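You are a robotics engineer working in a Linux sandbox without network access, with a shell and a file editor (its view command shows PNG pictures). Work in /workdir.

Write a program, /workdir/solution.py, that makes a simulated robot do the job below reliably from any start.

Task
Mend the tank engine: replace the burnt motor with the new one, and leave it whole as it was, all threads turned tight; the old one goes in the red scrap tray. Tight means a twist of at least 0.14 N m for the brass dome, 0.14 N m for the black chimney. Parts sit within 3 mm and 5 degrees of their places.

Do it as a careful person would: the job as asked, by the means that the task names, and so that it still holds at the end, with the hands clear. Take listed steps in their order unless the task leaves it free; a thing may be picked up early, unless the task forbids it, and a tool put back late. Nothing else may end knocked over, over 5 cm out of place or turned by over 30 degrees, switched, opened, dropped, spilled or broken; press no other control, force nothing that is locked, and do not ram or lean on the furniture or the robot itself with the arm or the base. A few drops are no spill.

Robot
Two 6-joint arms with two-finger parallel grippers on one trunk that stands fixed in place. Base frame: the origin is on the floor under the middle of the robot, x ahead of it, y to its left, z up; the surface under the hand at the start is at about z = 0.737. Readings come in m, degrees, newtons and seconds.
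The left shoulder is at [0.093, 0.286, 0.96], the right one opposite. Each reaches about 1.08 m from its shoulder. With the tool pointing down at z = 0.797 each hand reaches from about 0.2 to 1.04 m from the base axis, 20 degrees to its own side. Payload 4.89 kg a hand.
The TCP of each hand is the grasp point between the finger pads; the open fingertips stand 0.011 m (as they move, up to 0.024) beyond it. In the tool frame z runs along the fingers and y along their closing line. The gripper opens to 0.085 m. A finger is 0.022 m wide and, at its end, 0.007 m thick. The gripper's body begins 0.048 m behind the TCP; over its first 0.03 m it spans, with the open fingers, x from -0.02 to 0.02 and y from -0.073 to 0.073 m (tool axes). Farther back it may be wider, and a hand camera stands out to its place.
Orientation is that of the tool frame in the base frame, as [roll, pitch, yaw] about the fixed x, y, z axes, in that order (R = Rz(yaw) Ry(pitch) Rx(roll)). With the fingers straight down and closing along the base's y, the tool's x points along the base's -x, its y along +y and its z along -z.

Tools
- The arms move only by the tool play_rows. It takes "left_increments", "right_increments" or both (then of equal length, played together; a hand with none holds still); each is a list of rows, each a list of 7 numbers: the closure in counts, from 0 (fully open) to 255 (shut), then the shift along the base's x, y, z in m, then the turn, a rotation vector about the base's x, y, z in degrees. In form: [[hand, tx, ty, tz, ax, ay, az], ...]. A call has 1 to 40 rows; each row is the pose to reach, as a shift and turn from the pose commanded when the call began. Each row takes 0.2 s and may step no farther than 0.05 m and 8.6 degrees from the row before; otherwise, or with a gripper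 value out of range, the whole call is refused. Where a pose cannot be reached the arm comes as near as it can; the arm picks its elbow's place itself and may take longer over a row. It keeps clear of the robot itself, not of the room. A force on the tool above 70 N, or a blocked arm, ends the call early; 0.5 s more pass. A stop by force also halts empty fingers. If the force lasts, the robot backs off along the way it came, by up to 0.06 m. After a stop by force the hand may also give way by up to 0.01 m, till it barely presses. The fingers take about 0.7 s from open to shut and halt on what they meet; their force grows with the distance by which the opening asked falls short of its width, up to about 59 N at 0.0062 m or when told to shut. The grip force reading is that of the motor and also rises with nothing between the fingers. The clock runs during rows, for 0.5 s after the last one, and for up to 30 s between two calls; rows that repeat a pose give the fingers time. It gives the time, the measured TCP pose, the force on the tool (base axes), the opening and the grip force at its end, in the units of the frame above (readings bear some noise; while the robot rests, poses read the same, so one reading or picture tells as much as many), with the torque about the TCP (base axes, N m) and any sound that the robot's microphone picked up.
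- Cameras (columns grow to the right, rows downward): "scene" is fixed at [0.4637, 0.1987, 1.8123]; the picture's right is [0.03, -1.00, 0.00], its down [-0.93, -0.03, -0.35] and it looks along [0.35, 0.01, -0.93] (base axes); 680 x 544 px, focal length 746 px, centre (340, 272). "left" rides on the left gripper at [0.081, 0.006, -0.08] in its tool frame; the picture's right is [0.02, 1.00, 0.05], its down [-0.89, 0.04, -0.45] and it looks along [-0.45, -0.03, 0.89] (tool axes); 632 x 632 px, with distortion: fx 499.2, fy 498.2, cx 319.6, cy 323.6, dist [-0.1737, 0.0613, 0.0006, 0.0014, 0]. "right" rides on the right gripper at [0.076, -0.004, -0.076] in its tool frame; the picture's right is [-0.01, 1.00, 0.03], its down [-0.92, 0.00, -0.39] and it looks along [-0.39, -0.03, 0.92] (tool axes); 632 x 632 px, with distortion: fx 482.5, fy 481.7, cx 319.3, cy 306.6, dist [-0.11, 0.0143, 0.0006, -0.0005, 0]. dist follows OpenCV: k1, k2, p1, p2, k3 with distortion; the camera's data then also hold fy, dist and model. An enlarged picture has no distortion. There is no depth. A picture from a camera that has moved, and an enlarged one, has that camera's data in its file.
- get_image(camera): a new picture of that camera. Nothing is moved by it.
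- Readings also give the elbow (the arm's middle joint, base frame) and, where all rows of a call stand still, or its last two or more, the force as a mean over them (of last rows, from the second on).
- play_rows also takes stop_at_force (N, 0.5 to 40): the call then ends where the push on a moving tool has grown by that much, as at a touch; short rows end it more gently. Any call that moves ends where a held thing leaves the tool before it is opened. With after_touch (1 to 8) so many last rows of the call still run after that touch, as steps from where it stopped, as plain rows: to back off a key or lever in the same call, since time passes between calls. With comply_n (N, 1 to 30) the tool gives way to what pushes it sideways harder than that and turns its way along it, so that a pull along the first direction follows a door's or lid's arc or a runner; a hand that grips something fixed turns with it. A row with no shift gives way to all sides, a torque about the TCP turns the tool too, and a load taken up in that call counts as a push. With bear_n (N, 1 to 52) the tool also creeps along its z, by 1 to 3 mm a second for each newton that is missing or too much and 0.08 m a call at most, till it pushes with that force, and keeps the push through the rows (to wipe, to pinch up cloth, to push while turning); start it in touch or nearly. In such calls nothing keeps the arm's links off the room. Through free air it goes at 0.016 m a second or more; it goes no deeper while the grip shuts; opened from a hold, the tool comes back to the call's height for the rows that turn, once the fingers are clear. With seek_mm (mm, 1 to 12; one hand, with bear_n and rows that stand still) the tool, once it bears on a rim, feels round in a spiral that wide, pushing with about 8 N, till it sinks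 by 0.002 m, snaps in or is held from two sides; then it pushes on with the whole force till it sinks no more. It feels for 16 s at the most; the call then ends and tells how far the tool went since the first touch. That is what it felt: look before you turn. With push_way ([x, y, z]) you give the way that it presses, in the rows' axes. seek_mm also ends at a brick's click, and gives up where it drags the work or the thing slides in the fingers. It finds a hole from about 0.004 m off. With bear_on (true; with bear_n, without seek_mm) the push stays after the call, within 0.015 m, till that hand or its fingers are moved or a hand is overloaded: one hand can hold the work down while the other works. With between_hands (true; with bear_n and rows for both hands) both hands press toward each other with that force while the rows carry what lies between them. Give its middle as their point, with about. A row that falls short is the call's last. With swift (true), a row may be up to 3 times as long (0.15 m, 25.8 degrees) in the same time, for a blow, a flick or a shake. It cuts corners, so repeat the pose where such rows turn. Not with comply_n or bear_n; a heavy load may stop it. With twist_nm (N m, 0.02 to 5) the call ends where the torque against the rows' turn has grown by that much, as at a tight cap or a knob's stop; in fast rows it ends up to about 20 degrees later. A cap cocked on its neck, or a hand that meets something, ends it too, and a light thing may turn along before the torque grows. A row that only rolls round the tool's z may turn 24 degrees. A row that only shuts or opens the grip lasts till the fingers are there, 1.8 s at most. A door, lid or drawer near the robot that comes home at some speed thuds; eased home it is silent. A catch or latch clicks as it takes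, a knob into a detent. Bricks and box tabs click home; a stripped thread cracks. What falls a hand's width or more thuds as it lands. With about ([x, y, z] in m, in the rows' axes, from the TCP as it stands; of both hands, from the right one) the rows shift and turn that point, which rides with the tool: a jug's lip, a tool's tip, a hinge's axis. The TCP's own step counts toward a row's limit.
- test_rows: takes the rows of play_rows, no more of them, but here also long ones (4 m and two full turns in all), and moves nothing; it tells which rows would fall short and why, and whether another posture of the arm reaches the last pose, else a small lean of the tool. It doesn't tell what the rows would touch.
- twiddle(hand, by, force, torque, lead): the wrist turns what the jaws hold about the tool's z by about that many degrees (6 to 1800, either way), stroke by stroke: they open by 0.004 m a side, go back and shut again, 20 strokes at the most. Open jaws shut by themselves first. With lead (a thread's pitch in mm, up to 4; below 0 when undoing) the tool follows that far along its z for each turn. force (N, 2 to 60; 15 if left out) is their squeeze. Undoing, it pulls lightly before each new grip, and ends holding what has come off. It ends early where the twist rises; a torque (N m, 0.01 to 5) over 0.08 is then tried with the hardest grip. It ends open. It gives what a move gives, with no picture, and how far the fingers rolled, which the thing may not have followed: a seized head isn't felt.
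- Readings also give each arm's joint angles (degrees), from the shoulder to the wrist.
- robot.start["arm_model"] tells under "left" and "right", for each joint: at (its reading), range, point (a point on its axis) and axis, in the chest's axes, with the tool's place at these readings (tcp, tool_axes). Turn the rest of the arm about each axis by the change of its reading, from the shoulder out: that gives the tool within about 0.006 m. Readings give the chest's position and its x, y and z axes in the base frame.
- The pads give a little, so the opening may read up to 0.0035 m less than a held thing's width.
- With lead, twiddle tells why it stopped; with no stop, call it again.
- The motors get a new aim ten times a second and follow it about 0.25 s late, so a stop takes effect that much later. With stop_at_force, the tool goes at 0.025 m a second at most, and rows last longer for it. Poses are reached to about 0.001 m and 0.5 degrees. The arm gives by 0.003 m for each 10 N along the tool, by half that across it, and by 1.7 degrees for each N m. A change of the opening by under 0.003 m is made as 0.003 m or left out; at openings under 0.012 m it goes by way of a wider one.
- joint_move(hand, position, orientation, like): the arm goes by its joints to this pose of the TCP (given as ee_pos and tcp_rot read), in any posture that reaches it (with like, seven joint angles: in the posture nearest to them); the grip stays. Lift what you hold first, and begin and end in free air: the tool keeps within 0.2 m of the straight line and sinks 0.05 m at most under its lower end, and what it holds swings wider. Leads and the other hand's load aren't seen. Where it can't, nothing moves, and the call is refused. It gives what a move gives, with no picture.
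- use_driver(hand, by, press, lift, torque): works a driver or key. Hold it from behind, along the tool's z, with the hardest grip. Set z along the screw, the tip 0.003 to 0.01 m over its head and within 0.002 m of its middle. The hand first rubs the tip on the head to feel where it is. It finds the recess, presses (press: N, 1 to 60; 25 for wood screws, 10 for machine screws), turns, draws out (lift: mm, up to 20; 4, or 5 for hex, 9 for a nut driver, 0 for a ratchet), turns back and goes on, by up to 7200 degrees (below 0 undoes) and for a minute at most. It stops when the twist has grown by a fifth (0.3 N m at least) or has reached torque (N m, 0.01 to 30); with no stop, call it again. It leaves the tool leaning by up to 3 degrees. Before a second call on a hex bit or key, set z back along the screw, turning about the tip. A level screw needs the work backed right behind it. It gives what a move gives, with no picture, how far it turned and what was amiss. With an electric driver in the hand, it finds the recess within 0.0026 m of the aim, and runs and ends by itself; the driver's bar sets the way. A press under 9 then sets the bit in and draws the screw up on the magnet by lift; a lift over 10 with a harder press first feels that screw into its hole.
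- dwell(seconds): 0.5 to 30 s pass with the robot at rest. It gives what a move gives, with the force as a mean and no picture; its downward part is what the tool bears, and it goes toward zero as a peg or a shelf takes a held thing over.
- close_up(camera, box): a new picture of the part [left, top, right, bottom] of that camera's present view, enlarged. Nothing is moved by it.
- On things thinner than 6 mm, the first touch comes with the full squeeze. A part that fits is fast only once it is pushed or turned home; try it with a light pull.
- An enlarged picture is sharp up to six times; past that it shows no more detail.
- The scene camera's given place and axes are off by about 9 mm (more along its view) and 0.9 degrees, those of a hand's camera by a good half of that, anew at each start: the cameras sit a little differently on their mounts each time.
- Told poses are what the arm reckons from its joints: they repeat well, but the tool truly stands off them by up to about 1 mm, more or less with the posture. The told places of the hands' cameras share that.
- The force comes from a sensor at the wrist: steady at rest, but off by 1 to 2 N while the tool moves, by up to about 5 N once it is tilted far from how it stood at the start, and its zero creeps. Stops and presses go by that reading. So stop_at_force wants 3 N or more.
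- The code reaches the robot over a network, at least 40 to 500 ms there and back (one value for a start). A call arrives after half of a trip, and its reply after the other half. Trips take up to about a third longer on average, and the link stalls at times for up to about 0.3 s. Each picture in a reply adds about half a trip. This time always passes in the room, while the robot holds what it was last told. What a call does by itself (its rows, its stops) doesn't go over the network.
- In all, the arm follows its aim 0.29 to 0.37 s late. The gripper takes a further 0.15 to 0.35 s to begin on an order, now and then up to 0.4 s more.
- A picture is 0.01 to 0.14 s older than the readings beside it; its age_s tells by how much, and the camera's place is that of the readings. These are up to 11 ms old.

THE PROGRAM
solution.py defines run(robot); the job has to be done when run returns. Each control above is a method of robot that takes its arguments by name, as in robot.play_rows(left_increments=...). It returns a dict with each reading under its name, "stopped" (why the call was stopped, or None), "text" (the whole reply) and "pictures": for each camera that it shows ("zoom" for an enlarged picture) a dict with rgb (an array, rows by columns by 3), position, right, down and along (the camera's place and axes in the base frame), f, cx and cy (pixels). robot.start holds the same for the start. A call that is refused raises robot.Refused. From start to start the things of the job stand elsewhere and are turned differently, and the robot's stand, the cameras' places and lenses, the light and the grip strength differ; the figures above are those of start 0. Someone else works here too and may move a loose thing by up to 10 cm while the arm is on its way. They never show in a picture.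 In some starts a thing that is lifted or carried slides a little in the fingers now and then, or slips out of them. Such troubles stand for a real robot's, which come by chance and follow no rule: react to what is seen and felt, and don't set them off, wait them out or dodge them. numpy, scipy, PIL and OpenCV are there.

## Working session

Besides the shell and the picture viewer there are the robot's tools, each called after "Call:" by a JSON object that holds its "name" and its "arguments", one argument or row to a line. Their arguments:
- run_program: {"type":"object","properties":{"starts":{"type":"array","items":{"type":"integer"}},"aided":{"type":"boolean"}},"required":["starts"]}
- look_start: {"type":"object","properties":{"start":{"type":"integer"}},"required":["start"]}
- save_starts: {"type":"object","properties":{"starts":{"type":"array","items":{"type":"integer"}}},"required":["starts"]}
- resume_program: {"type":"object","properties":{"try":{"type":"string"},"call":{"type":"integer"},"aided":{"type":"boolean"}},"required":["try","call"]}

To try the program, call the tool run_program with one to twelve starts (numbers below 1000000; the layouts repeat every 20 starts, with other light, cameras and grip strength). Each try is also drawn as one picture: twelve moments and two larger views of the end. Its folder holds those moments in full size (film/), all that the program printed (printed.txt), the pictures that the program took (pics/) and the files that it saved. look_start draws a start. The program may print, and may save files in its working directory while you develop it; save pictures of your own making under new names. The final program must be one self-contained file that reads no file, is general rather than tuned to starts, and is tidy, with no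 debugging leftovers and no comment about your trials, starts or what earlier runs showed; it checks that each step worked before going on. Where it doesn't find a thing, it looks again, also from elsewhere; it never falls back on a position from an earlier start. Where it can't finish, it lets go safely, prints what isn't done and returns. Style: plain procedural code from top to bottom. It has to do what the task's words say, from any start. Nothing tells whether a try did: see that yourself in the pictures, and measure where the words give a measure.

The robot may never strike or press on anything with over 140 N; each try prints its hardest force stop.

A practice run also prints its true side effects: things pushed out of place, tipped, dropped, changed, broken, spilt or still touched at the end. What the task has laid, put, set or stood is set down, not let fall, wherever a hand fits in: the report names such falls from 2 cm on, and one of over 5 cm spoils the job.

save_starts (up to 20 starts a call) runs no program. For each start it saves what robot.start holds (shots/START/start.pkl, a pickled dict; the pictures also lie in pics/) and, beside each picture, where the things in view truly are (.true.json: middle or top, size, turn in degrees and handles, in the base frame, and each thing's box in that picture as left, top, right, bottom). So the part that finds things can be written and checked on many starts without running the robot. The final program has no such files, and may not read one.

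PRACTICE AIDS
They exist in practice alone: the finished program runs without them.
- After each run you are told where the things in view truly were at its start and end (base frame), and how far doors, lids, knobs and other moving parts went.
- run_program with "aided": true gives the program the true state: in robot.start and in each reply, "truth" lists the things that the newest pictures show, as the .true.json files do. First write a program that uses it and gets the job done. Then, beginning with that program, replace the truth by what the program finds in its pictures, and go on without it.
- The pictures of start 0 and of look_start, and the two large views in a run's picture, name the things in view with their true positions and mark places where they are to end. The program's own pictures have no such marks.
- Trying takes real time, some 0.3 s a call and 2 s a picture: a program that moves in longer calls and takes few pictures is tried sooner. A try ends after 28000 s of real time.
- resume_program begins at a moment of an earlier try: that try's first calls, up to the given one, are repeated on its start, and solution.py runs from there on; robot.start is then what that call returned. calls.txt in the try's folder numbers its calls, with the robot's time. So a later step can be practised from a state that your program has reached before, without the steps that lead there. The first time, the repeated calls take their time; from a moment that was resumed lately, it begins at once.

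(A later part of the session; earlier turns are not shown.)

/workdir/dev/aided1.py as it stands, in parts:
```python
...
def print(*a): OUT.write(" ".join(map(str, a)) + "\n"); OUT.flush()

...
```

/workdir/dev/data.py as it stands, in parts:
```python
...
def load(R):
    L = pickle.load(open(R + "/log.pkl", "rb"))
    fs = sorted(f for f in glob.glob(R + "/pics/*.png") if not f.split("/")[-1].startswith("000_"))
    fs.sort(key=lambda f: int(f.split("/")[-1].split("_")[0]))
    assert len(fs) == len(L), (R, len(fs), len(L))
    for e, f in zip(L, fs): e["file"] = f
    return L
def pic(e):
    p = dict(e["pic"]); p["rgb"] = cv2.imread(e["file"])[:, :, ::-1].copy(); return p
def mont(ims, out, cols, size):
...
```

```bash
cd /workdir && cat dev/aided1.py
```

```text
import pickle
TRUE = {"dome": "brass dome", "chimney": "black chimney", "boiler": "saddle tank boiler", "bar": "brass clamp bar",
        "old motor": "burnt motor", "new motor": "new motor", "chassis": "tank engine chassis"}
GRIP = {"dome": (0.0285, 0.0235), "chimney": (0.040, 0.0215), "boiler": (0.039, 0.050), "bar": (0.0265, 0.0215), "old motor": (0.032, 0.025), "new motor": (0.032, 0.025)}
LOG = []; TR = {}; CALLS = []
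OUT = open("out.txt", "w")
def print(*a): OUT.write(" ".join(map(str, a)) + "\n"); OUT.flush()

def proj(pic, P):
    d = np.atleast_2d(P) - pic["position"]
    z = d @ pic["along"]; x = d @ pic["right"] / z; y = d @ pic["down"] / z
    return np.c_[pic["cx"] + pic["f"] * x, pic["cy"] + pic["f"] * y], z

def campose(pic):
    T = np.eye(4); T[:3, :3] = np.array([pic["right"], pic["down"], pic["along"]]).T; T[:3, 3] = pic["position"]; return T

def snap(cam, tag, P=None, half=0.05):
    robot = state["robot"]
    if P is None: r = robot.get_image(camera=cam); pic = r["pictures"][cam]
    else:
        p0 = dict(robot.start["pictures"][cam])
        if cam != "scene":
            C = tool(cam) @ state["mount"][cam]
            p0.update(position=C[:3, 3], right=C[:3, 0], down=C[:3, 1], along=C[:3, 2])
        c, z = proj(p0, P); H, W = p0["rgb"].shape[:2]; h = min(half * p0["f"] / z[0], H / 2 - 1); c = np.clip(c[0], h, [W - h, H - h])
        r = robot.close_up(camera=cam, box=[int(c[0] - h), int(c[1] - h), int(c[0] + h), int(c[1] + h)]); pic = r["pictures"]["zoom"]
    for x in r["truth"]: TR[x["name"]] = x
    LOG.append(dict(tag=tag, cam=cam, pic={k: v for k, v in pic.items() if k != "rgb"}, truth=r["truth"], readings={k: v for k, v in state["readings"].items() if k not in ("pictures", "text", "truth", "arm_model")}))

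def true_pose(n):
    x = TR[TRUE[n]]; s = state["s"]
    T = frame([*x["centre"][:2], x["centre"][2] - x["size"][2] / 2], x["yaw"])
    if "motor" in n: T = T @ frame([0.0055 * s, 0, 0])
    if n == "chassis": T = frame(x["centre"], x["yaw"]) @ frame([0.0342 * s, 0, -0.0149 * s])
    return T

def say(hand, n, tag):
    x = TR[TRUE[n]]
    print("%6.1f %-9s %-8s inhand" % (state["readings"]["clock"], n, tag), (carry(inverse(tool(hand)), x["centre"]) * 1000).round(1), "tilt", x["tilt"], "at", x["centre"], x["yaw"], "w", reading(hand, "gripper_width"), "F", reading(hand, "force"))

_play = play
def play(hand, rows, **limits):
    s = _play(hand, rows, **limits)
    r = state["readings"]
    ex = [l for l in r["text"].split("\n") if not l.startswith(("left_", "right_", "chest", "clock", "left joints", "right joints")) and "as much as was asked" not in l]
    CALLS.append({k: v for k, v in r.items() if k not in ("pictures", "text")})
    if ex: print("      %.1f TEXT" % r["clock"], ex)
    return s

def grasp_of(n, P): return P @ frame([0, 0, GRIP[n][0]]) @ FINGERS_DOWN

def pick(hand, n, yaw=None, lift=0.03, views=True):
    for attempt in range(3):
        P = true_pose(n)
        if yaw is not None: P = frame(P[:3, 3], yaw)
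        state["opening"][hand] = GRIP[n][1] + 0.02
        if views:
            for d in (50, -50, 0):
                V = hand_down(P[:3, 3] + UP * 0.18, heading(P) + d)
                if can_reach(hand, V): travel(hand, V); break
            snap(hand, n + " wide"); say(hand, n, "wide")
        for k in range(3):
            P = true_pose(n)
            if yaw is not None: P = frame(P[:3, 3], yaw)
            travel(hand, moved(grasp_of(n, P), UP * (0.08 if n == "boiler" else 0.062)))
            snap(hand, n + " hover", P[:3, 3] + UP * 0.015, 0.1 if n in ("boiler", "bar") or not views else 0.045); say(hand, n, "hover")
            if length(true_pose(n)[:3, 3] - P[:3, 3]) < 0.002: break
        G = grasp_of(n, P)
        glide(hand, moved(G, UP * 0.035))
        slide(hand, G[:3, 3] - tool(hand)[:3, 3], 0.005, stop_at_force=6)
        w = set_jaws(hand, GRIP[n][1] - 0.008)
        snap(hand, n + " gripped", P[:3, 3] + UP * 0.015, 0.1 if n in ("boiler", "bar") else 0.04); say(hand, n, "gripped")
        slide(hand, UP * lift, 0.01)
        snap(hand, n + " lifted", P[:3, 3] + UP * (0.015 + lift), 0.1 if n in ("boiler", "bar") else 0.04); say(hand, n, "lifted")
        if reading(hand, "gripper_width") > GRIP[n][1] - 0.004: return
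    raise RuntimeError("pick " + n)

def inhand(hand, n):
    G = inverse(grasp_of(n, np.eye(4)))
    d = carry(inverse(tool(hand)), true_pose(n)[:3, 3])
    if length(d - G[:3, 3]) > 0.02: raise KeyError("lost " + n)
    G[0, 3], G[2, 3] = d[0], d[2]
    return G

def put(hand, n, goal, above=0.0, release=True):
    G = inhand(hand, n)
    travel(hand, moved(goal @ inverse(G), UP * (above + 0.012)))
    snap(hand, n + " over", goal[:3, 3] + UP * (0.02 + above), 0.1 if n in ("boiler", "bar") else 0.05); say(hand, n, "over")
    G = inhand(hand, n)
    for off in [(0, 0)] + [(0.0011 * np.cos(a), 0.0011 * np.sin(a)) for a in np.arange(6) * 1.047]:
        T = moved(goal @ inverse(G), [*off, 0])
        if above: settle(hand, moved(T, UP * (above + 0.004)))
        slide(hand, UP * (T[2, 3] - tool(hand)[2, 3] - (0.003 if above else 0.02)), 0.002 if above < 0.02 else 0.004, stop_at_force=4 if above < 0.02 else 6)
        left = tool(hand)[2, 3] - T[2, 3]
        print("       put left %.1f" % (left * 1000))
        if not above or left < 0.0025: break
        slide(hand, UP * (above + 0.004 - left))
    if release:
        set_jaws(hand, GRIP[n][1] + 0.016)
        slide(hand, UP * (0.08 if n == "boiler" else 0.065))
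        snap(hand, n + " placed", goal[:3, 3] + UP * 0.015, 0.1 if n in ("boiler", "bar") else 0.06); say(hand, n, "placed")

def roll_rows(hand, start, end, z0, z1, step=23.5):
    c = int(max(1, np.ceil(abs(end - start) / step)))
    return [row(hand, UP * (z0 + (z1 - z0) * (k + 1) / c), UP * (start + (end - start) * (k + 1) / c)) for k in range(c)]

def unscrew(hand, n):
    E = true_pose("chassis")
    state["opening"][hand] = 0.04
    G = grasp_of(n, frame(true_pose(n)[:3, 3], heading(E) - 90))
    travel(hand, moved(G, UP * 0.045))
    snap(hand, n + " seated", G[:3, 3] - UP * 0.03, 0.07); say(hand, n, "seated")
    G = grasp_of(n, frame(true_pose(n)[:3, 3], heading(E) - 90))
    glide(hand, G, pace=0.015)
    total = 0
    while True:
        state["opening"][hand] = 0.036
        play(hand, [row(hand)] + roll_rows(hand, 0, -wrist_room(hand)[0], 0, 0))
        settle(hand, hand_down(G[:3, 3] + UP * total / 360 * 0.0007, heading(tool(hand))))
        a = wrist_room(hand)[1] - 25
        state["opening"][hand] = GRIP[n][1] - 0.006
        play(hand, [row(hand)] + roll_rows(hand, 0, a, 0, a / 360 * 0.0007))
        print("       undo", a, reading(hand, "force"), reading(hand, "moment"), reading(hand, "gripper_width"), reading(hand, "grip_force"))
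        total += a
        if total > 900:
            f0 = reading(hand, "force")[2]; z0 = tool(hand)[2, 3]
            play(hand, [row(hand, UP * 0.0015)] * 3)
            f1 = reading(hand, "force")[2]
            print("       pull", total, round(f1 - f0, 1), round(tool(hand)[2, 3] - z0, 4))
            if f1 - f0 > -2.0:
                if not slide(hand, UP * 0.010, 0.002, stop_at_force=3.0): break
                print("       pull stop", reading(hand, "force")[2] - f0, tool(hand)[2, 3] - z0)
                slide(hand, UP * (z0 - tool(hand)[2, 3]))
            else: slide(hand, -UP * 0.0015)
    slide(hand, UP * 0.015)
    snap(hand, n + " lifted", tool(hand)[:3, 3] - UP * 0.02, 0.04); say(hand, n, "lifted")

def screw(hand, n):
    total = 0
    for k in range(7):
        a = wrist_room(hand)[0]
        state["opening"][hand] = GRIP[n][1] * state["s"] - 0.003
        stop = play(hand, [row(hand)] + roll_rows(hand, 0, -a, 0, -a / 360 * 0.0007, 20 if total + a < 850 else 9), twist_nm=0.08)
        total += a - wrist_room(hand)[0]
        print("       do", total, tool(hand)[2, 3], reading(hand, "force"), reading(hand, "moment"), reading(hand, "gripper_width"), reading(hand, "grip_force"))
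        if stop and wrist_room(hand)[0] > 25: break
        state["opening"][hand] = 0.036
        play(hand, [row(hand)] + roll_rows(hand, 0, wrist_room(hand)[1], 0, 0))
    set_jaws(hand, 0.015)
    for k in range(12):
        play(hand, [row(hand, turn=-2 * UP)] * 2)
        print("       tight", reading(hand, "moment")[2], heading(tool(hand)))
        if reading(hand, "moment")[2] > 0.24: break
    set_jaws(hand, 0.04)
    slide(hand, UP * 0.045)
    snap(hand, n + " tight", tool(hand)[:3, 3] - UP * 0.07, 0.07); say(hand, n, "tight")

def shift_part(hand, n, goal, yaw=None, lift=0.03, above=0.0, views=True, release=True, held=False):
    for k in range(3):
        try:
            if not held: pick(hand, n, yaw, lift, views)
            put(hand, n, goal() if callable(goal) else goal, above, release); return
        except KeyError as e:
            print("LOST", e); held = False; views = True
            state["opening"][hand] = 0.06
            glide(hand, aloft(hand, tool(hand))); snap(hand, n + " lost"); retire(hand); snap("scene", n + " lost"); say(hand, n, "lost")
            if TR[TRUE[n]]["tilt"] > 25: raise RuntimeError("tipped")

def job(robot):
    state.update(robot=robot, readings=robot.start, opening={h: 0.085 for h in HANDS})
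    state["mount"] = {h: inverse(tool(h)) @ campose(robot.start["pictures"][h]) for h in HANDS}
    for x in robot.start["truth"]: TR[x["name"]] = x
    s = state["s"] = TR["saddle tank boiler"]["size"][0] / 0.150
    E = true_pose("boiler") @ frame([0.0085 * s, 0, 0])
    state["safe height"] = E[2, 3] + 0.13
    W = "left" if E[1, 3] > 0 else "right"; y = heading(E)
    for d, o, tilt in ((-180, 0.085, 0), (-135, 0.02, 0), (-90, 0.05, 25), (-90, 0.085, 0), (-45, 0.02, 0), (0, 0.05, 0)):
        V = frame(E[:3, 3] + UP * 0.03, y + d, tilt) @ frame([0, 0, 0.12]) @ FINGERS_DOWN
        state["opening"][W] = o
        travel(W, aloft(W, V)); snap(W, "engine")
    snap("scene", "scene")
    spots = {"dome": (-0.04, -0.09, -0.05), "chimney": (0.045, -0.09, -0.05), "boiler": (-0.01, -0.21, -0.063), "bar": (-0.01, -0.31, -0.063)}
    hands = {}
    for n in ("dome", "chimney"):
        hands[n] = h = W if can_reach(W, hand_down(true_pose(n)[:3, 3] + UP * 0.086, 180)) else other(W)
        unscrew(h, n)
        shift_part(h, n, E @ frame(spots[n], -90), y - 90, held=True)
    shift_part(W, "boiler", E @ frame(spots["boiler"]), lift=0.08, views=False)
    travel(W, hand_down(E[:3, 3] + UP * 0.13, y)); snap(W, "open", E[:3, 3] + UP * 0.02, 0.1)
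    shift_part(W, "bar", E @ frame(spots["bar"]), lift=0.055, views=False)
    t = np.array(TR["engine scrap"]["top"])
    def tray(h):
        t = np.array(TR["engine scrap"]["top"])
        return frame(t + 0.008 * unit((np.array(robot.start["arm_model"][h]["point"][0]) - t) * [1, 1, 0]), y)
    if W == "left": shift_part(W, "old motor", lambda: tray(W), lift=0.08, views=False)
    else:
        shift_part(W, "old motor", E @ frame((-0.13, -0.10, -0.05)), lift=0.08, views=False)
        if can_reach("left", moved(grasp_of("old motor", tray("left")), UP * 0.065)): shift_part("left", "old motor", lambda: tray("left"))
    if not can_reach(W, moved(grasp_of("new motor", true_pose("new motor")), UP * 0.07)):
        P = true_pose("new motor"); flip = 0 if can_reach("right", grasp_of("new motor", P)) else 180
        shift_part("right", "new motor", E @ frame((0.14, -0.10, -0.05), -90), heading(P) + flip)
    seat = lambda x, z, yaw=0: (lambda: true_pose("chassis") @ frame([x * s, 0, z * s], yaw))
    shift_part(W, "new motor", seat(0.0, 0), above=0.007)
    shift_part(W, "bar", seat(0, 0.0205), above=0.042)
    shift_part(W, "boiler", seat(-0.0085, 0), above=0.07)
    for n, x in (("dome", -0.0422), ("chimney", 0.0422)):
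        shift_part(hands[n], n, seat(x, 0.0545, -90), y - 90, above=0.008, release=False)
        screw(hands[n], n)
    retire("left"); retire("right"); snap("scene", "end")

def run(robot):
    try: job(robot)
    except Exception as e:
        import traceback; print(traceback.format_exc())
    finally: pickle.dump(LOG, open("log.pkl", "wb")); pickle.dump(CALLS, open("calls.pkl", "wb"))
```

```bash
cd /workdir && cat dev/d_shape.py dev/f_fit.py dev/pm.py dev/data.py
```

```text
# ---------------------------------------------------------------- shapes (in mm)

def shape(solids=(), lines=(), paint=()):
    """A model made of convex solids, of lines drawn on them, and of (colour, points) samples."""
    pieces = [np.array(piece, float) for piece in [*solids, *lines]]
    ends = np.cumsum([len(piece) for piece in pieces])
    spans = [np.arange(end - len(piece), end) for piece, end in zip(pieces, ends)]
    faces = [np.unique(ConvexHull(solid).equations.round(4), axis=0) for solid in solids]
    return {"points": np.vstack(pieces), "solids": spans[:len(solids)], "faces": faces,
            "lines": spans[len(solids):], "paint": [(c, np.array(p, float)) for c, p in paint]}


def assembly(*members):
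    """One model out of (model, pose) pairs."""
    solids, lines, paint = [], [], []
    for model, pose in members:
        points = carry(pose, model["points"])
        solids += [points[span] for span in model["solids"]]
        lines += [points[span] for span in model["lines"]]
        paint += [(colour, carry(pose, spots)) for colour, spots in model["paint"]]
    return shape(solids, lines, paint)


def grid(xs, ys, zs):
    return np.array([(x, y, z) for x in xs for y in ys for z in zs], float)


def ring(radius, z, x=0.0, count=32):
    angles = np.linspace(0, 2 * np.pi, count + 1)
    return np.c_[x + radius * np.cos(angles), radius * np.sin(angles), np.full(count + 1, z)]


def turned(profile, x=0.0, count=32):
    """A solid of revolution from (radius, z) pairs."""
    return np.vstack([ring(radius, z, x, count)[:-1] for radius, z in profile])


def across(section, *xs):
    """A section, given as (y, z) pairs, at each of these x."""
    return np.array([(x, y, z) for x in xs for y, z in section], float)


def rectangle(x0, x1, half, z):
    return [(x0, -half, z), (x1, -half, z), (x1, half, z), (x0, half, z), (x0, -half, z)]


def rounded(width, height, radius):
    """The closed outline of a rectangle with round corners that stands on z = 0."""
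    outline = []
    for quarter, (sy, sz) in enumerate([(1, 1), (-1, 1), (-1, -1), (1, -1)]):
        for angle in np.radians(90 * quarter + np.linspace(0, 90, 6)):
            outline.append((sy * (width / 2 - radius) + radius * np.cos(angle),
                            height / 2 + sz * (height / 2 - radius) + radius * np.sin(angle)))
    return outline + outline[:1]


# ---------------------------------------------------------------- fitting models to pictures

def pixels(view, points):
    """Where points, given in the camera's frame, show in a view."""
    depth = np.maximum(points[:, 2], 1e-3)
    x, y = points[:, 0] / depth, points[:, 1] / depth
    k1, k2, p1, p2, k3 = view["dist"]
    r2 = np.minimum(x * x + y * y, 1.2)
    gain = 1 + r2 * (k1 + r2 * (k2 + r2 * k3))
    x, y = (x * gain + 2 * p1 * x * y + p2 * (r2 + 2 * x * x),
            y * gain + 2 * p2 * x * y + p1 * (r2 + 2 * y * y))
    return np.c_[view["cx"] + view["f"] * x, view["cy"] + view["fy"] * y] - 0.5


def in_picture(view, spots, margin=2):
    height, width = view["rgb"].shape[:2]
    return np.all((spots >= margin) & (spots < [width - 1 - margin, height - 1 - margin]), axis=1)


def hidden(points, model, placing):
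    """Which points (camera frame) lie behind a model that is placed so in the camera's frame."""
    back = inverse(placing)
    ends, eye = carry(back, points), back[:3, 3]
    covered = np.zeros(len(points), bool)
    for faces in model["faces"]:
        at_eye = faces[:, :3] @ eye + faces[:, 3] + 0.12
        rate = (ends - eye) @ faces[:, :3].T + 1e-9
        cut = -at_eye / rate
        enters, leaves = np.where(rate < 0, cut, 0).max(1), np.where(rate > 0, cut, 1).min(1)
        covered |= enters < np.minimum(leaves, 1)
    return covered


def edge_samples(view, model, placing, spacing, screens=()):
    """Points on the model's visible edges: their segments, their shares of them, their normals."""
    corners = carry(placing, model["points"])
    flat = (corners[:, :2] / np.maximum(corners[:, 2:], 1e-3) * view["f"]).astype(np.float32)
    chains = [span[cv2.convexHull(flat[span], returnPoints=False)[:, 0]] for span in model["solids"]]
    chains = [np.r_[chain, chain[0]] for chain in chains] + model["lines"]
    pairs = np.vstack([np.c_[chain[:-1], chain[1:]] for chain in chains])
    spans = np.linalg.norm(flat[pairs[:, 1]] - flat[pairs[:, 0]], axis=1) + 1e-6
    spans[corners[pairs, 2].min(1) < 0.02] = 1e-6
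    walked = np.cumsum(spans, dtype=float)
    stops = np.arange(spacing / 2, walked[-1], max(spacing, walked[-1] / 2500))
    index = np.searchsorted(walked, stops)
    pairs, shares = pairs[index], (1 - (walked[index] - stops) / spans[index])[:, None]
    first, last = corners[pairs[:, 0]], corners[pairs[:, 1]]
    points = first + shares * (last - first)
    spots = pixels(view, points)
    tangents = unit(pixels(view, points + 1e-4 * unit(last - first)) - spots)
    seen = in_picture(view, spots)
    for screen, where in [(model, placing), *screens]:
        seen[seen] = ~hidden(points[seen], screen, where)
    return pairs[seen], shares[seen], tangents[seen] @ [[0, 1], [-1, 0]]


def on_edges(model, pairs, shares):
    return model["points"][pairs[:, 0]] * (1 - shares) + model["points"][pairs[:, 1]] * shares


def edges_across(view, spots, normals, reach):
    """The clearest colour steps within reach pixels along each normal: offsets and clearness."""
    steps = np.arange(-reach - 2, reach + 3)
    lines = spots[:, None] + steps[None, :, None] * normals[:, None]
    tangents = (normals @ [[0, 1], [-1, 0]])[:, None]
    profile = np.mean([cv2.remap(view["smooth"], (lines + k * tangents).astype(np.float32), None,
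                                 cv2.INTER_LINEAR, borderMode=cv2.BORDER_REPLICATE)
                       for k in (-3, -1.5, 0, 1.5, 3)], axis=0)
    slope = np.linalg.norm(profile[:, 2:] - profile[:, :-2], axis=2)
    before, here, after = slope[:, :-2], slope[:, 1:-1], slope[:, 2:]
    peaks = np.where((here >= before) & (here > after), here, 0)
    fine = steps[2:-2] + np.clip((after - before) / (4 * here - 2 * (before + after) + 1e-6), -0.5, 0.5)
    best = np.argsort(-peaks, axis=1)[:, :5]
    strength = np.maximum(np.take_along_axis(peaks, best, 1) - 3.0, 0)
    return np.take_along_axis(fine, best, 1), strength / (strength + 12.0)


def fit(items, slack, reach):
    """Find the numbers for which models match the edges in their views best.

    An item is (view, model, placing, screens): placing turns the numbers into the model's place in
    the camera's frame, and screens are placed models that may cover it. The numbers start at zero
    and are expected within slack of it; edges are sought reach metres wide at first.
    Gives the numbers and, for each item, the share of its edges that was found.
    """
    slack = np.array(slack, float)
    numbers, shares = np.zeros(len(slack)), [0.0] * len(items)
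    for width in [w for w in (reach, reach, reach / 2, reach / 4) if w > 0.0012] + [0.0012, 0.0007]:
        rates, offsets, clearness, blurs, owners = [], [], [], [], []
        for k, (view, model, placing, screens) in enumerate(items):
            pairs, along, normals = edge_samples(view, model, placing(numbers), 5, screens)
            if len(pairs) < 12:
                continue
            points = on_edges(model, pairs, along)
            seen = carry(placing(numbers), points)
            spots, pixel = pixels(view, seen), np.median(seen[:, 2]) / view["f"]
            wide = max(3, int(np.ceil(width / pixel)))
            found, clear = edges_across(view, spots, normals, wide)
            rates.append(np.array([((pixels(view, carry(placing(numbers + d), points)) - spots)
                                    * normals).sum(1) * 100 for d in np.diag(slack) / 100]).T)
            offsets.append(found)
            clearness.append(clear)
            blurs.append(np.tile([wide / 2, max(wide / 6, 0.6)], (len(pairs), 1)))
            owners.append(np.full(len(pairs), k))
        if not rates:
            break
        rates, offsets, clearness, blurs = map(np.vstack, (rates, offsets, clearness, blurs))
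        change = np.zeros(len(slack))
        for share in np.linspace(0, 1, 8):
            blur = blurs[:, :1] ** (1 - share) * blurs[:, 1:] ** share
            miss = (offsets - (rates @ change)[:, None]) / blur
            weights = clearness ** 2 * np.exp(-miss ** 2 / 2)
            weights /= (weights.sum(1, keepdims=True) + 0.15) * blur ** 2 * 10
            change = np.linalg.solve(rates.T @ (rates * weights.sum(1)[:, None]) + np.eye(len(slack)),
                                     rates.T @ (weights * offsets).sum(1) - numbers / slack)
        numbers = numbers + change * slack
        met = np.where(np.abs(miss) < 2, np.minimum(clearness / 0.3, 1), 0).max(1)
        owners = np.concatenate(owners)
        shares = [met[owners == k].sum() / max(1, np.sum(owners == k)) for k in range(len(items))]
    return numbers, shares
# parametric models for the offline measuring
import sys; sys.path.insert(0,'dev')
from data import *
for _f in ('a_head','b_geom','d_shape','f_fit'): exec(open('dev/%s.py'%_f).read())
from types import SimpleNamespace as NS
np.set_printoptions(suppress=True,linewidth=160)
P0=dict(fx0=-11,fx1=11,fin=0,fth=7,fz0=24.3,fz1=0,fz2=-6,fz3=-7.3,fy=0,flean=0,
 stud=42,dr0=13,dz0=1.5,dr1=11.5,dz1=4,dr2=11.5,dz2=15,dr3=8,dz3=21,dr4=3,dz4=23,
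 cr0=12.2,cz0=2,cr1=8,cz1=6,cr2=8,cz2=28,cr3=10.8,cz3=31,cr4=10.8,cz4=33,cr5=10,cz5=35,cr6=6.3,
 bx0=-83.5,bx1=60,bxg=22,bw=25,bh=52,bs=30,bt=8.5,bh_r=3.25,nz=52.2,
 kx0=-139,kx1=72,kw=33,cabx=-86,cabw=31,cabz=62,roofx=-82,roofw=35.5,roofz=64,rooft=72,
 pr=4.5,pz=20,sr=2,sz=61.5,st=1.2,
 ux0=-21,ux1=21,uw=14,ut=2.4,uz=6,ul=8,
 al=53.5,aw=10.75,ah=11.5,ar=3.25,
 ml=19,mw=25,mh=20,mr=5,mc=12,mp0=-23,mp1=-31,mpr=4)
import os,json
if os.path.exists('dev/P.json'): P0.update(json.load(open('dev/P.json')))
def fingers(p,w):
    t=w/85; z=p.fz0+p.fz1*t+p.fz2*t*t+p.fz3*t**3
    so=[];li=[]
    for s in(1,-1):
        y0=s*(w/2+p.fin)+p.fy; y1=y0+s*p.fth; l=s*p.flean
        li+=[[(p.fx0,y0+l,z-36),(p.fx0,y0,z),(p.fx1,y0,z),(p.fx1,y0+l,z-36)],[(p.fx1,y0,z),(p.fx1,y1,z),(p.fx1,y1+l,z-36)]]
    return shape([],li)
def finger_screen(w):
    t=w/85; z=24.3-6*t*t-7.3*t**3
    so=[]
    for s in(1,-1):
        so+=[grid((-12,12),(s*(w/2-0.3),s*(w/2+8)),(z+1,z-60)),np.vstack([grid((-9,9),(s*(w/2+6),s*(w/2+14)),[z-4]),grid((-14,14),(s*(w/2+6),s*(w/2+24)),[z-36])]),grid((-20,20),(s*(w/2-4),s*(w/2+40)),(z-35,z-70))]
    return shape(so)
def dome(p): return shape([turned([(p.dr0,0),(p.dr0,p.dz0),(p.dr1,p.dz1)]),turned([(p.dr1,p.dz1-1),(p.dr2,p.dz2),(p.dr3,p.dz3),(p.dr4,p.dz4)])])
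def chimney(p): return shape([turned([(p.cr0,0),(p.cr0,p.cz0),(p.cr1,p.cz1)]),turned([(p.cr1,1),(p.cr2,p.cz2+2)]),turned([(p.cr2,p.cz2),(p.cr3,p.cz3),(p.cr4,p.cz4),(p.cr5,p.cz5)])],[ring(p.cr6,p.cz5)])
def bsec(p):
    h=[(p.bw,0)]+[(p.bt+(p.bw-p.bt)*np.cos(a),p.bs+(p.bh-p.bs)*np.sin(a)) for a in np.radians(np.linspace(0,90,8))]
    return h+[(-y,z) for y,z in h[::-1]]
def boiler(p): return shape([across(bsec(p),p.bx0,p.bx1)],[across(bsec(p),p.bxg),ring(p.bh_r,p.bh,p.stud,16),ring(p.bh_r,p.bh,-p.stud,16)])
def chassis(p):
    so=[grid((p.kx0,p.kx1),(-p.kw,p.kw),(-3,0)),grid((p.kx0,p.cabx),(-p.cabw,p.cabw),(-1,p.cabz)),
        across([(p.roofw*t,p.rooft-(p.rooft-p.roofz)*t*t) for t in np.linspace(-1,1,9)],p.kx0-3,p.roofx)]
    li=[]
    for x in(-p.stud,p.stud):
        so+=[turned([(p.pr,-1),(p.pr,p.pz)],x,16),turned([(p.sr,10),(p.sr,p.sz-1),(p.st,p.sz)],x,16)]
    for x,s in((p.ux0,-1),(p.ux1,1)):
        o=x+s*p.ut; e=x-s*p.ul; a=p.uw; b=p.uw+p.ut
        li+=[[(q,r,p.uz) for q,r in[(o,b),(o,-b),(e,-b),(e,-a),(x,-a),(x,a),(e,a),(e,b),(o,b)]]]
    return shape(so,li)
def bar(p): return shape([grid((-p.al,p.al),(-p.aw,p.aw),(0,p.ah))],[ring(p.ar,p.ah,p.stud,16),ring(p.ar,p.ah,-p.stud,16),rectangle(-p.al,p.al,p.aw,p.ah)])
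def motor(p):
    sec=rounded(p.mw,p.mh,p.mr); pin=[(y,z+p.mh/2) for y,z,_ in ring(p.mpr,0,0,12)]
    return shape([across(sec,-p.ml,p.ml),across(pin,p.mp0,p.mp1)],[across(sec,p.mc),across(sec,p.ml),across(sec,-p.ml)])
def engine(p): return assembly((chassis(p),np.eye(4)),(boiler(p),np.eye(4)),(dome(p),frame([-p.stud,0,p.nz])),(chimney(p),frame([p.stud,0,p.nz])))
def campose(p):
    T=np.eye(4); R=np.array([p["right"],p["down"],p["along"]]).T; u,_,v=np.linalg.svd(R); T[:3,:3]=u@v; T[:3,3]=p["position"]; return T
def toolof(r,h): 
    a,b,c=r[h+'_tcp_rot']; return frame(r[h+'_ee_pos'],c,b,a)
def mkview(e):
    p=pic(e); v=dict(rgb=p['rgb'],f=p['f'],fy=p.get('fy',p['f']),cx=p['cx'],cy=p['cy'],dist=p.get('dist',np.zeros(5)),told=campose(p),tag=e['tag'],cam=e['cam'])
    v['smooth']=cv2.GaussianBlur(p['rgb'].astype(np.float32),(0,0),0.8); v['truth']={x['name']:x for x in e['truth']}
    if e['cam']!='scene': v['w']=e['readings'][e['cam']+'_gripper_width']*1000; v['tool']=toolof(e['readings'],e['cam'])
    return v
def SC(s): return np.diag([s/1000,s/1000,s/1000,1])
def draw(view,items,up=1,im=None,sp=4):
    if im is None: im=cv2.resize(view['rgb'],None,fx=up,fy=up,interpolation=cv2.INTER_CUBIC)
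    for model,T,scr in items:
        pr,sh,n=edge_samples(view,model,T,sp,scr)
        for q in (pixels(view,carry(T,on_edges(model,pr,sh)))+0.5)*up-0.5: cv2.circle(im,(int(q[0]*16),int(q[1]*16)),12,(0,255,255),-1,cv2.LINE_AA,4)
    return im
import pickle, glob, cv2, numpy as np
def load(R):
    L = pickle.load(open(R + "/log.pkl", "rb"))
    fs = sorted(f for f in glob.glob(R + "/pics/*.png") if not f.split("/")[-1].startswith("000_"))
    fs.sort(key=lambda f: int(f.split("/")[-1].split("_")[0]))
    assert len(fs) == len(L), (R, len(fs), len(L))
    for e, f in zip(L, fs): e["file"] = f
    return L
def pic(e):
    p = dict(e["pic"]); p["rgb"] = cv2.imread(e["file"])[:, :, ::-1].copy(); return p
def mont(ims, out, cols, size):
    o = []
    for im in ims:
        lab = None
        if isinstance(im, tuple): im, lab = im
        s = size / max(im.shape[:2]); im = cv2.resize(im, None, fx=s, fy=s, interpolation=cv2.INTER_AREA if s < 1 else cv2.INTER_CUBIC)
        if im.ndim == 2: im = np.dstack([im] * 3)
        c = np.zeros((size, size, 3), np.uint8); c[:im.shape[0], :im.shape[1]] = im[:size, :size]
        if lab: cv2.putText(c, lab, (3, 12), 0, 0.4, (0, 255, 255), 1)
        o.append(c)
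    while len(o) % cols: o.append(np.zeros_like(o[0]))
    cv2.imwrite(out, np.vstack([np.hstack(o[i:i + cols]) for i in range(0, len(o), cols)])[:, :, ::-1])
```

```bash
cd /workdir && nproc && free -g && ls tmp | head -50 && cat > tmp/v1.py <<'E'
import sys; sys.path.insert(0,'dev')
from pm import *
L=load('runs/010_start19')
print([(i,e['tag'],e['cam'][0]) for i,e in enumerate(L)])
mont([(pic(e)['rgb'],e['tag']) for e in L[:6]],'tmp/m.png',3,632)
E
python tmp/v1.py
```

```text
2
               total        used        free      shared  buff/cache   available
Mem:               3           0           3           0           0           3
Swap:              0           0           0
a.png
ba.pkl
m0.png
m1.png
m2.png
m3.png
w.py
[(0, 'engine', 'l'), (1, 'engine', 'l'), (2, 'engine', 'l'), (3, 'engine', 'l'), (4, 'engine', 'l'), (5, 'engine', 'l'), (6, 'scene', 's'), (7, 'dome seated', 'l'), (8, 'dome lifted', 'l'), (9, 'dome over', 'l'), (10, 'dome placed', 'l'), (11, 'chimney seated', 'r'), (12, 'chimney lifted', 'r'), (13, 'chimney over', 'r'), (14, 'chimney placed', 'r'), (15, 'boiler hover', 'l'), (16, 'boiler gripped', 'l'), (17, 'boiler lifted', 'l'), (18, 'boiler over', 'l'), (19, 'boiler placed', 'l'), (20, 'open', 'l'), (21, 'bar hover', 'l'), (22, 'bar gripped', 'l'), (23, 'bar lifted', 'l'), (24, 'bar over', 'l'), (25, 'bar placed', 'l'), (26, 'old motor hover', 'l'), (27, 'old motor gripped', 'l'), (28, 'old motor lifted', 'l'), (29, 'old motor over', 'l'), (30, 'old motor placed', 'l'), (31, 'new motor wide', 'l'), (32, 'new motor hover', 'l'), (33, 'new motor gripped', 'l'), (34, 'new motor lifted', 'l'), (35, 'new motor over', 'l'), (36, 'new motor placed', 'l'), (37, 'bar wide', 'l'), (38, 'bar hover', 'l'), (39, 'bar gripped', 'l'), (40, 'bar lifted',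 'l'), (41, 'bar over', 'l'), (42, 'bar placed', 'l'), (43, 'boiler wide', 'l'), (44, 'boiler hover', 'l'), (45, 'boiler gripped', 'l'), (46, 'boiler lifted', 'l'), (47, 'boiler over', 'l'), (48, 'boiler placed', 'l'), (49, 'dome wide', 'l'), (50, 'dome hover', 'l'), (51, 'dome gripped', 'l'), (52, 'dome lifted', 'l'), (53, 'dome over', 'l'), (54, 'dome tight', 'l'), (55, 'chimney wide', 'r'), (56, 'chimney hover', 'r'), (57, 'chimney gripped', 'r'), (58, 'chimney lifted', 'r'), (59, 'chimney over', 'r'), (60, 'chimney tight', 'r'), (61, 'end', 's')]
```

View /workdir/tmp/m.png

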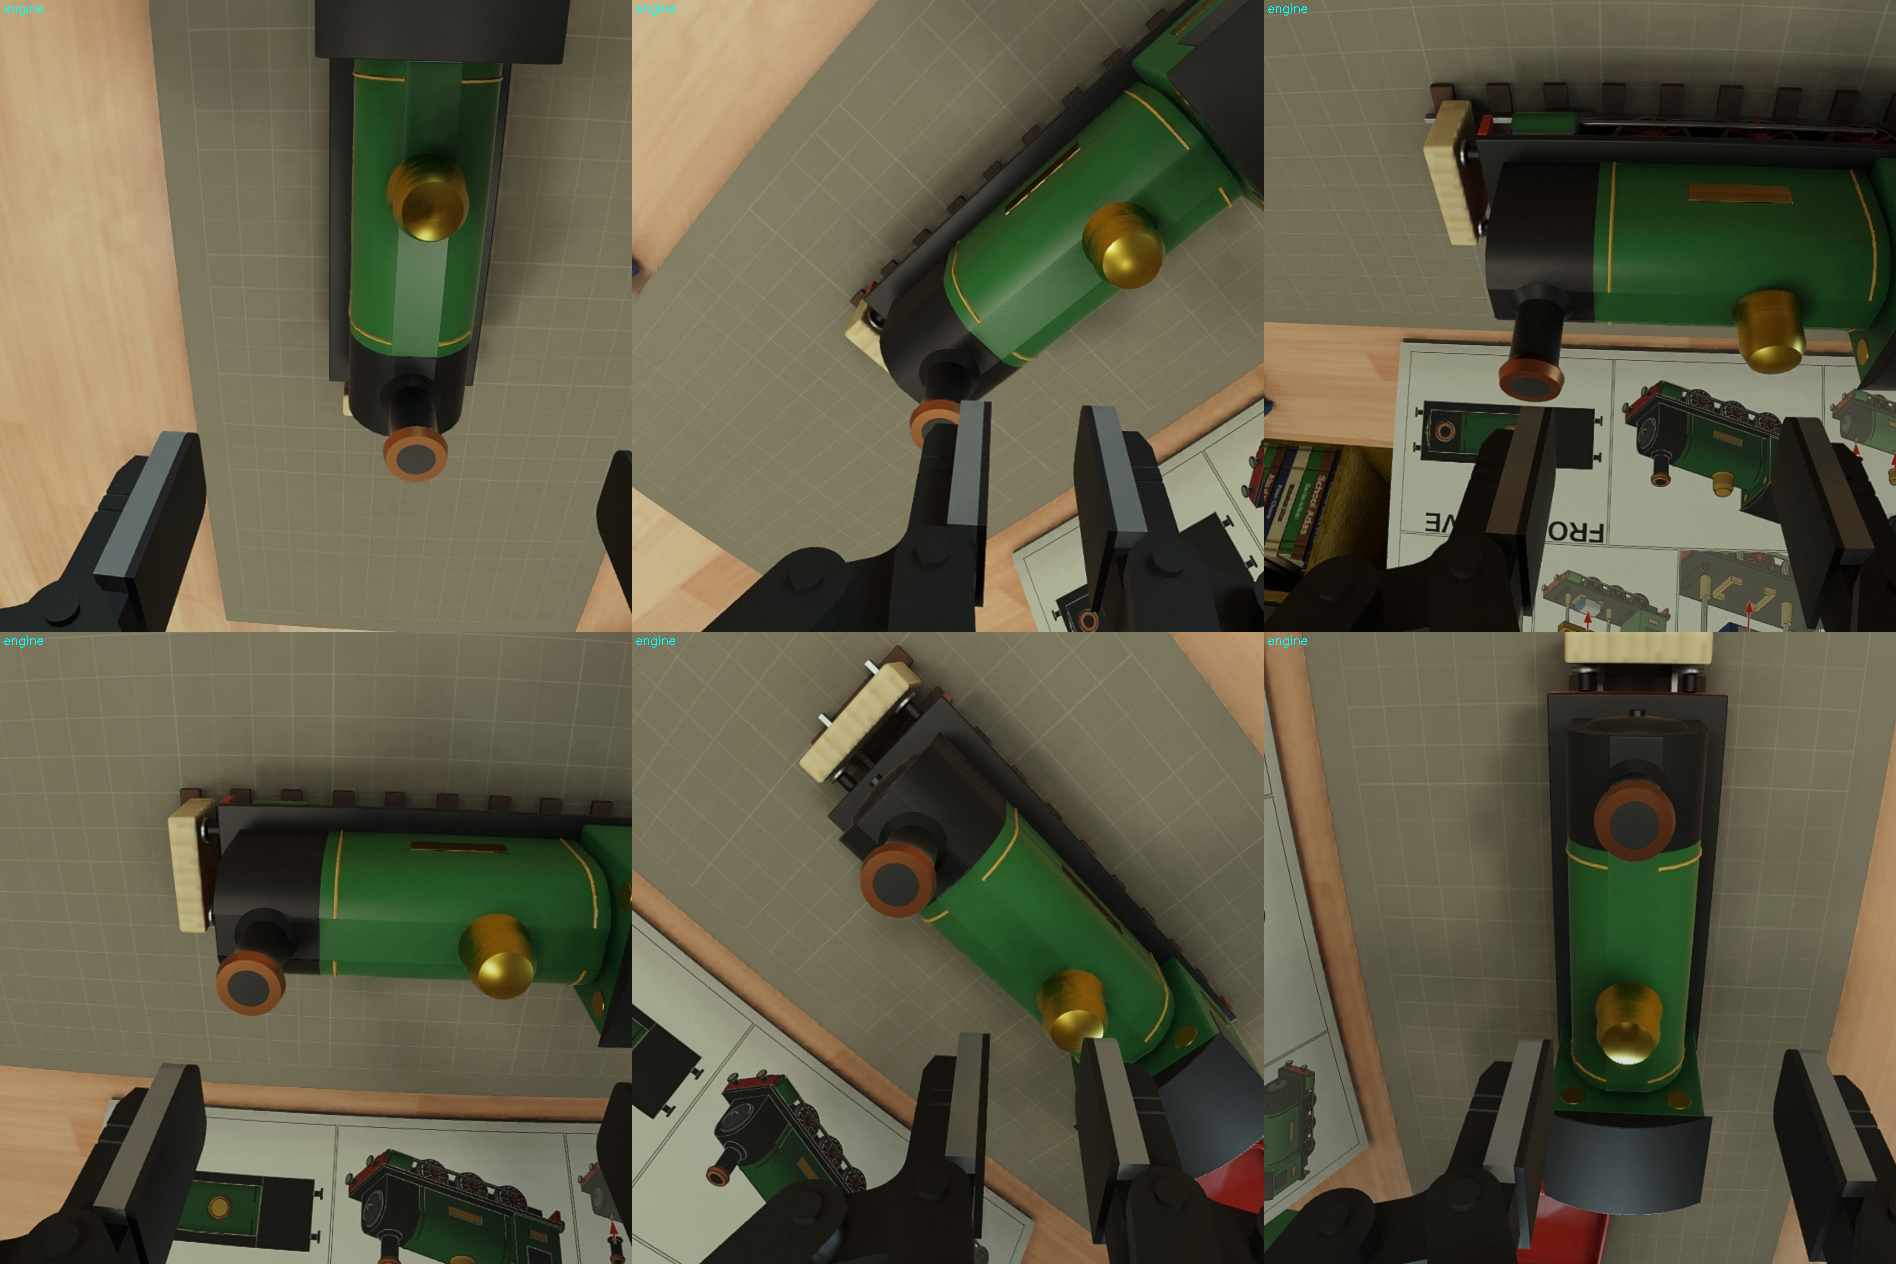

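```bash
cd /workdir && cat > tmp/v1.py <<'E'
import sys; sys.path.insert(0,'dev')
from pm import *
ims=[]
g=lambda a:(255*(a/255.)**0.55).astype(np.uint8)
L=load('runs/010_start19')
ims+=[g(pic(L[0])['rgb'][400:632,20:252]),g(pic(L[1])['rgb'][370:632,280:542])]
L=load('runs/010_start3')
ims+=[g(pic(L[0])['rgb'][380:632,0:252]),g(pic(L[0])['rgb'][380:632,380:632]),g(pic(L[1])['rgb'][332:632,170:470]),g(pic(L[5])['rgb'][232:632,120:520])]
mont(ims,'tmp/m.png',3,600)
E
python tmp/v1.py
```

```text
(no output)
```

View /workdir/tmp/m.png

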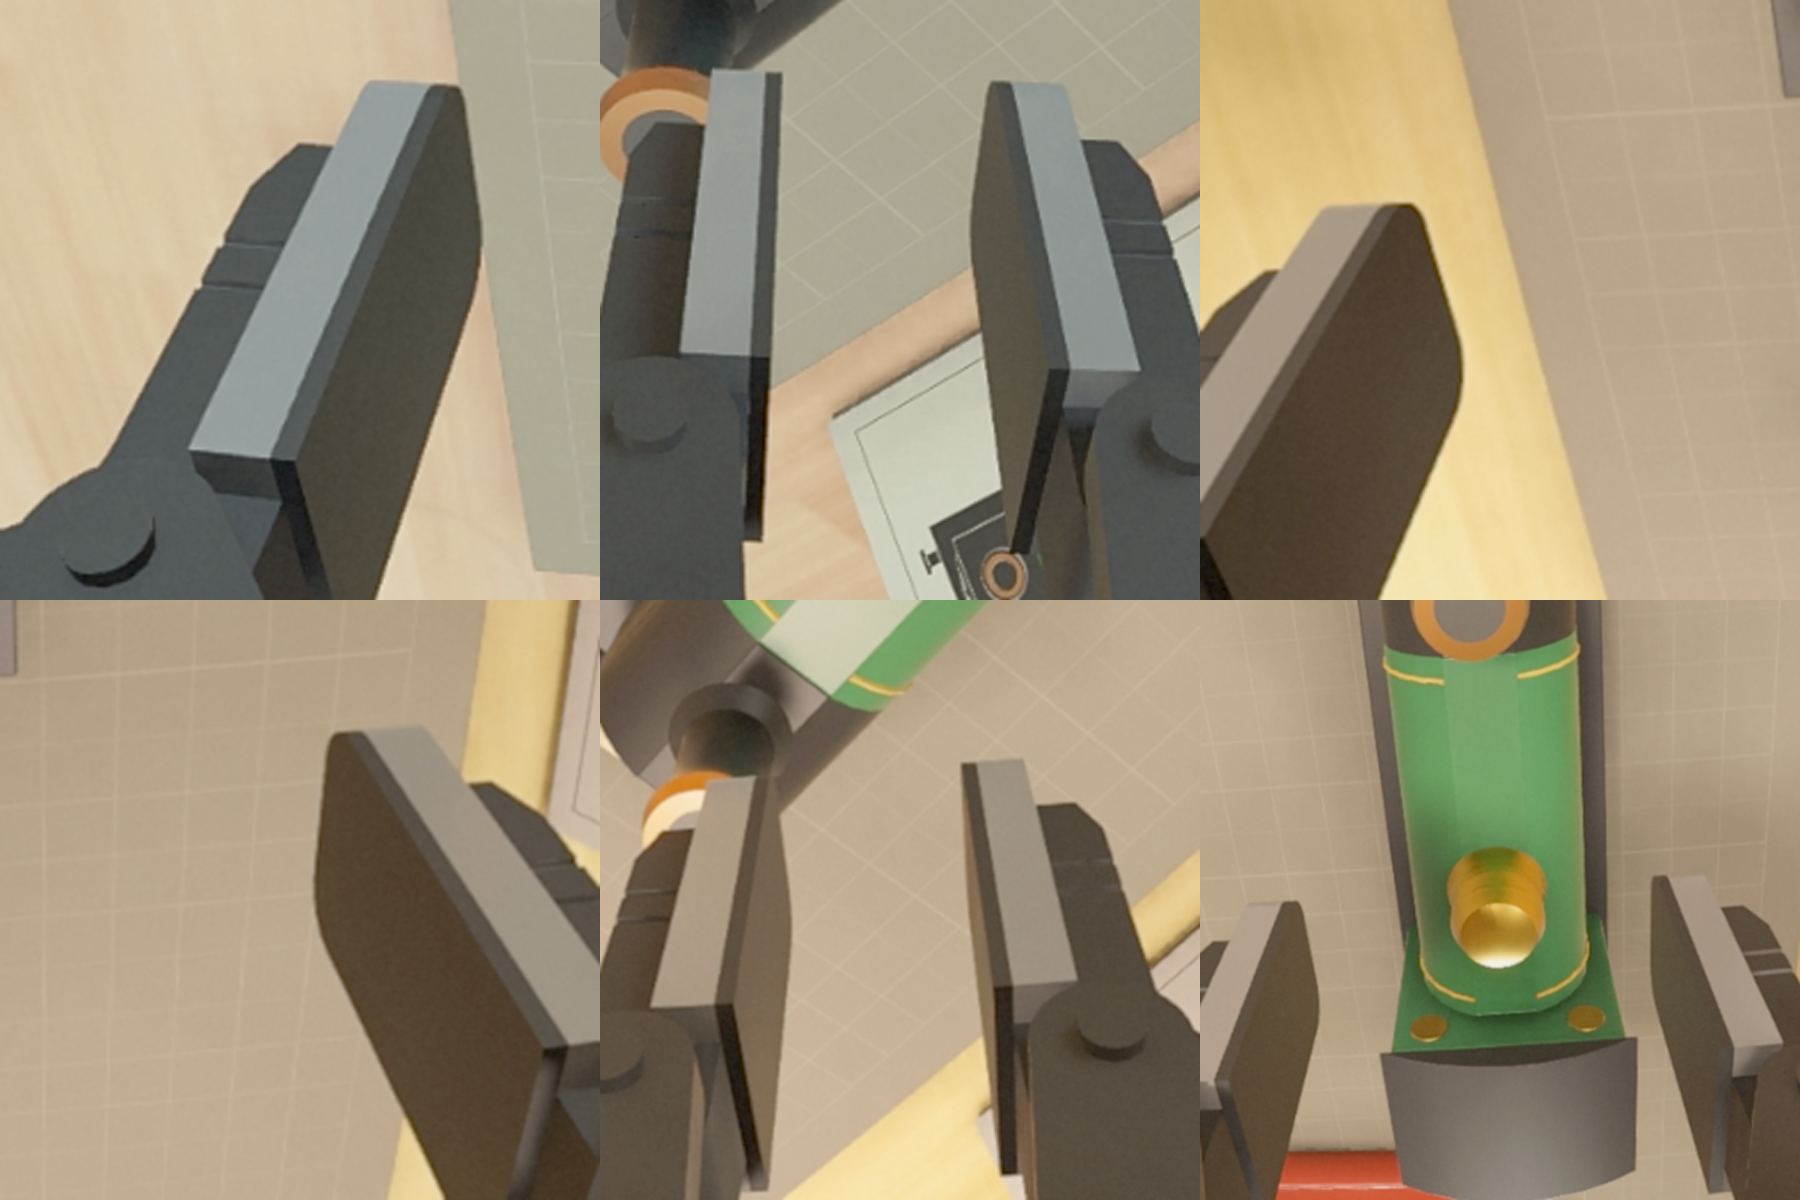

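```bash
cd /workdir && cat > tmp/v1.py <<'E'
import sys; sys.path.insert(0,'dev')
from pm import *
g=lambda a:(255*(a/255.)**0.8).astype(np.uint8)
L=load('runs/010_start19')
mont([(g(pic(L[i])['rgb']),L[i]['tag']) for i in (20,26,29,32,35,38,41,44,47,51,53,59)],'tmp/m.png',4,490)
for x in L[29]['truth']: print(x)
E
python tmp/v1.py
```

```text
{'name': 'new motor', 'centre': [0.706, -0.184, 0.752], 'size': [0.048, 0.024, 0.02], 'yaw': -3.0, 'tilt': 0, 'foot_top_z': [0.742, 0.762]}
{'name': 'saddle tank boiler', 'centre': [0.642, 0.018, 0.767], 'size': [0.144, 0.048, 0.05], 'yaw': -88.0, 'tilt': 0, 'foot_top_z': [0.742, 0.793]}
{'name': 'brass dome', 'centre': [0.761, 0.052, 0.767], 'size': [0.025, 0.025, 0.022], 'yaw': -117.0, 'tilt': 0, 'foot_top_z': [0.755, 0.778]}
{'name': 'black chimney', 'centre': [0.766, -0.032, 0.772], 'size': [0.023, 0.023, 0.033], 'yaw': -69.0, 'tilt': 0, 'foot_top_z': [0.755, 0.789]}
{'name': 'burnt motor', 'centre': [0.893, 0.325, 0.781], 'size': [0.048, 0.024, 0.02], 'yaw': -88.0, 'tilt': 1, 'foot_top_z': [0.771, 0.791]}
{'name': 'engine scrap', 'top': [0.9, 0.318, 0.759], 'size': [0.116, 0.09], 'yaw': -94.0}
{'name': 'red scrap tray', 'centre': [0.9, 0.318, 0.767], 'size': [0.121, 0.095, 0.023], 'yaw': -94.0, 'tilt': 0, 'foot_top_z': [0.755, 0.778]}
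{'name': 'tank engine chassis', 'centre': [0.851, 0.049, 0.817], 'size': [0.219, 0.069, 0.11], 'yaw': -87.0, 'tilt': 0, 'foot_top_z': [0.762, 0.872]}
{'name': 'engine project board', 'centre': [0.87, 0.05, 0.771], 'size': [0.743, 0.279, 0.057], 'yaw': -88.0, 'tilt': 0, 'foot_top_z': [0.742, 0.799]}
{'name': 'engine leaflet', 'centre': [1.134, 0.061, 0.875], 'size': [0.42, 0.193, 0.265], 'yaw': -88.0, 'tilt': 0, 'foot_top_z': [0.742, 1.008]}
{'name': 'orange polishing cloth', 'centre': [1.136, 0.623, 0.771], 'corners': [[1.115, 0.727, 0.743], [1.05, 0.583, 0.753], [1.166, 0.506, 0.745], [1.171, 0.701, 0.747]], 'top_z': 0.824, 'own_corners': [[1.144, 0.601, 0.743], [1.115, 0.727, 0.743], [1.089, 0.536, 0.766], [1.134, 0.509, 0.743]], 'lies_open': 0.18}
```

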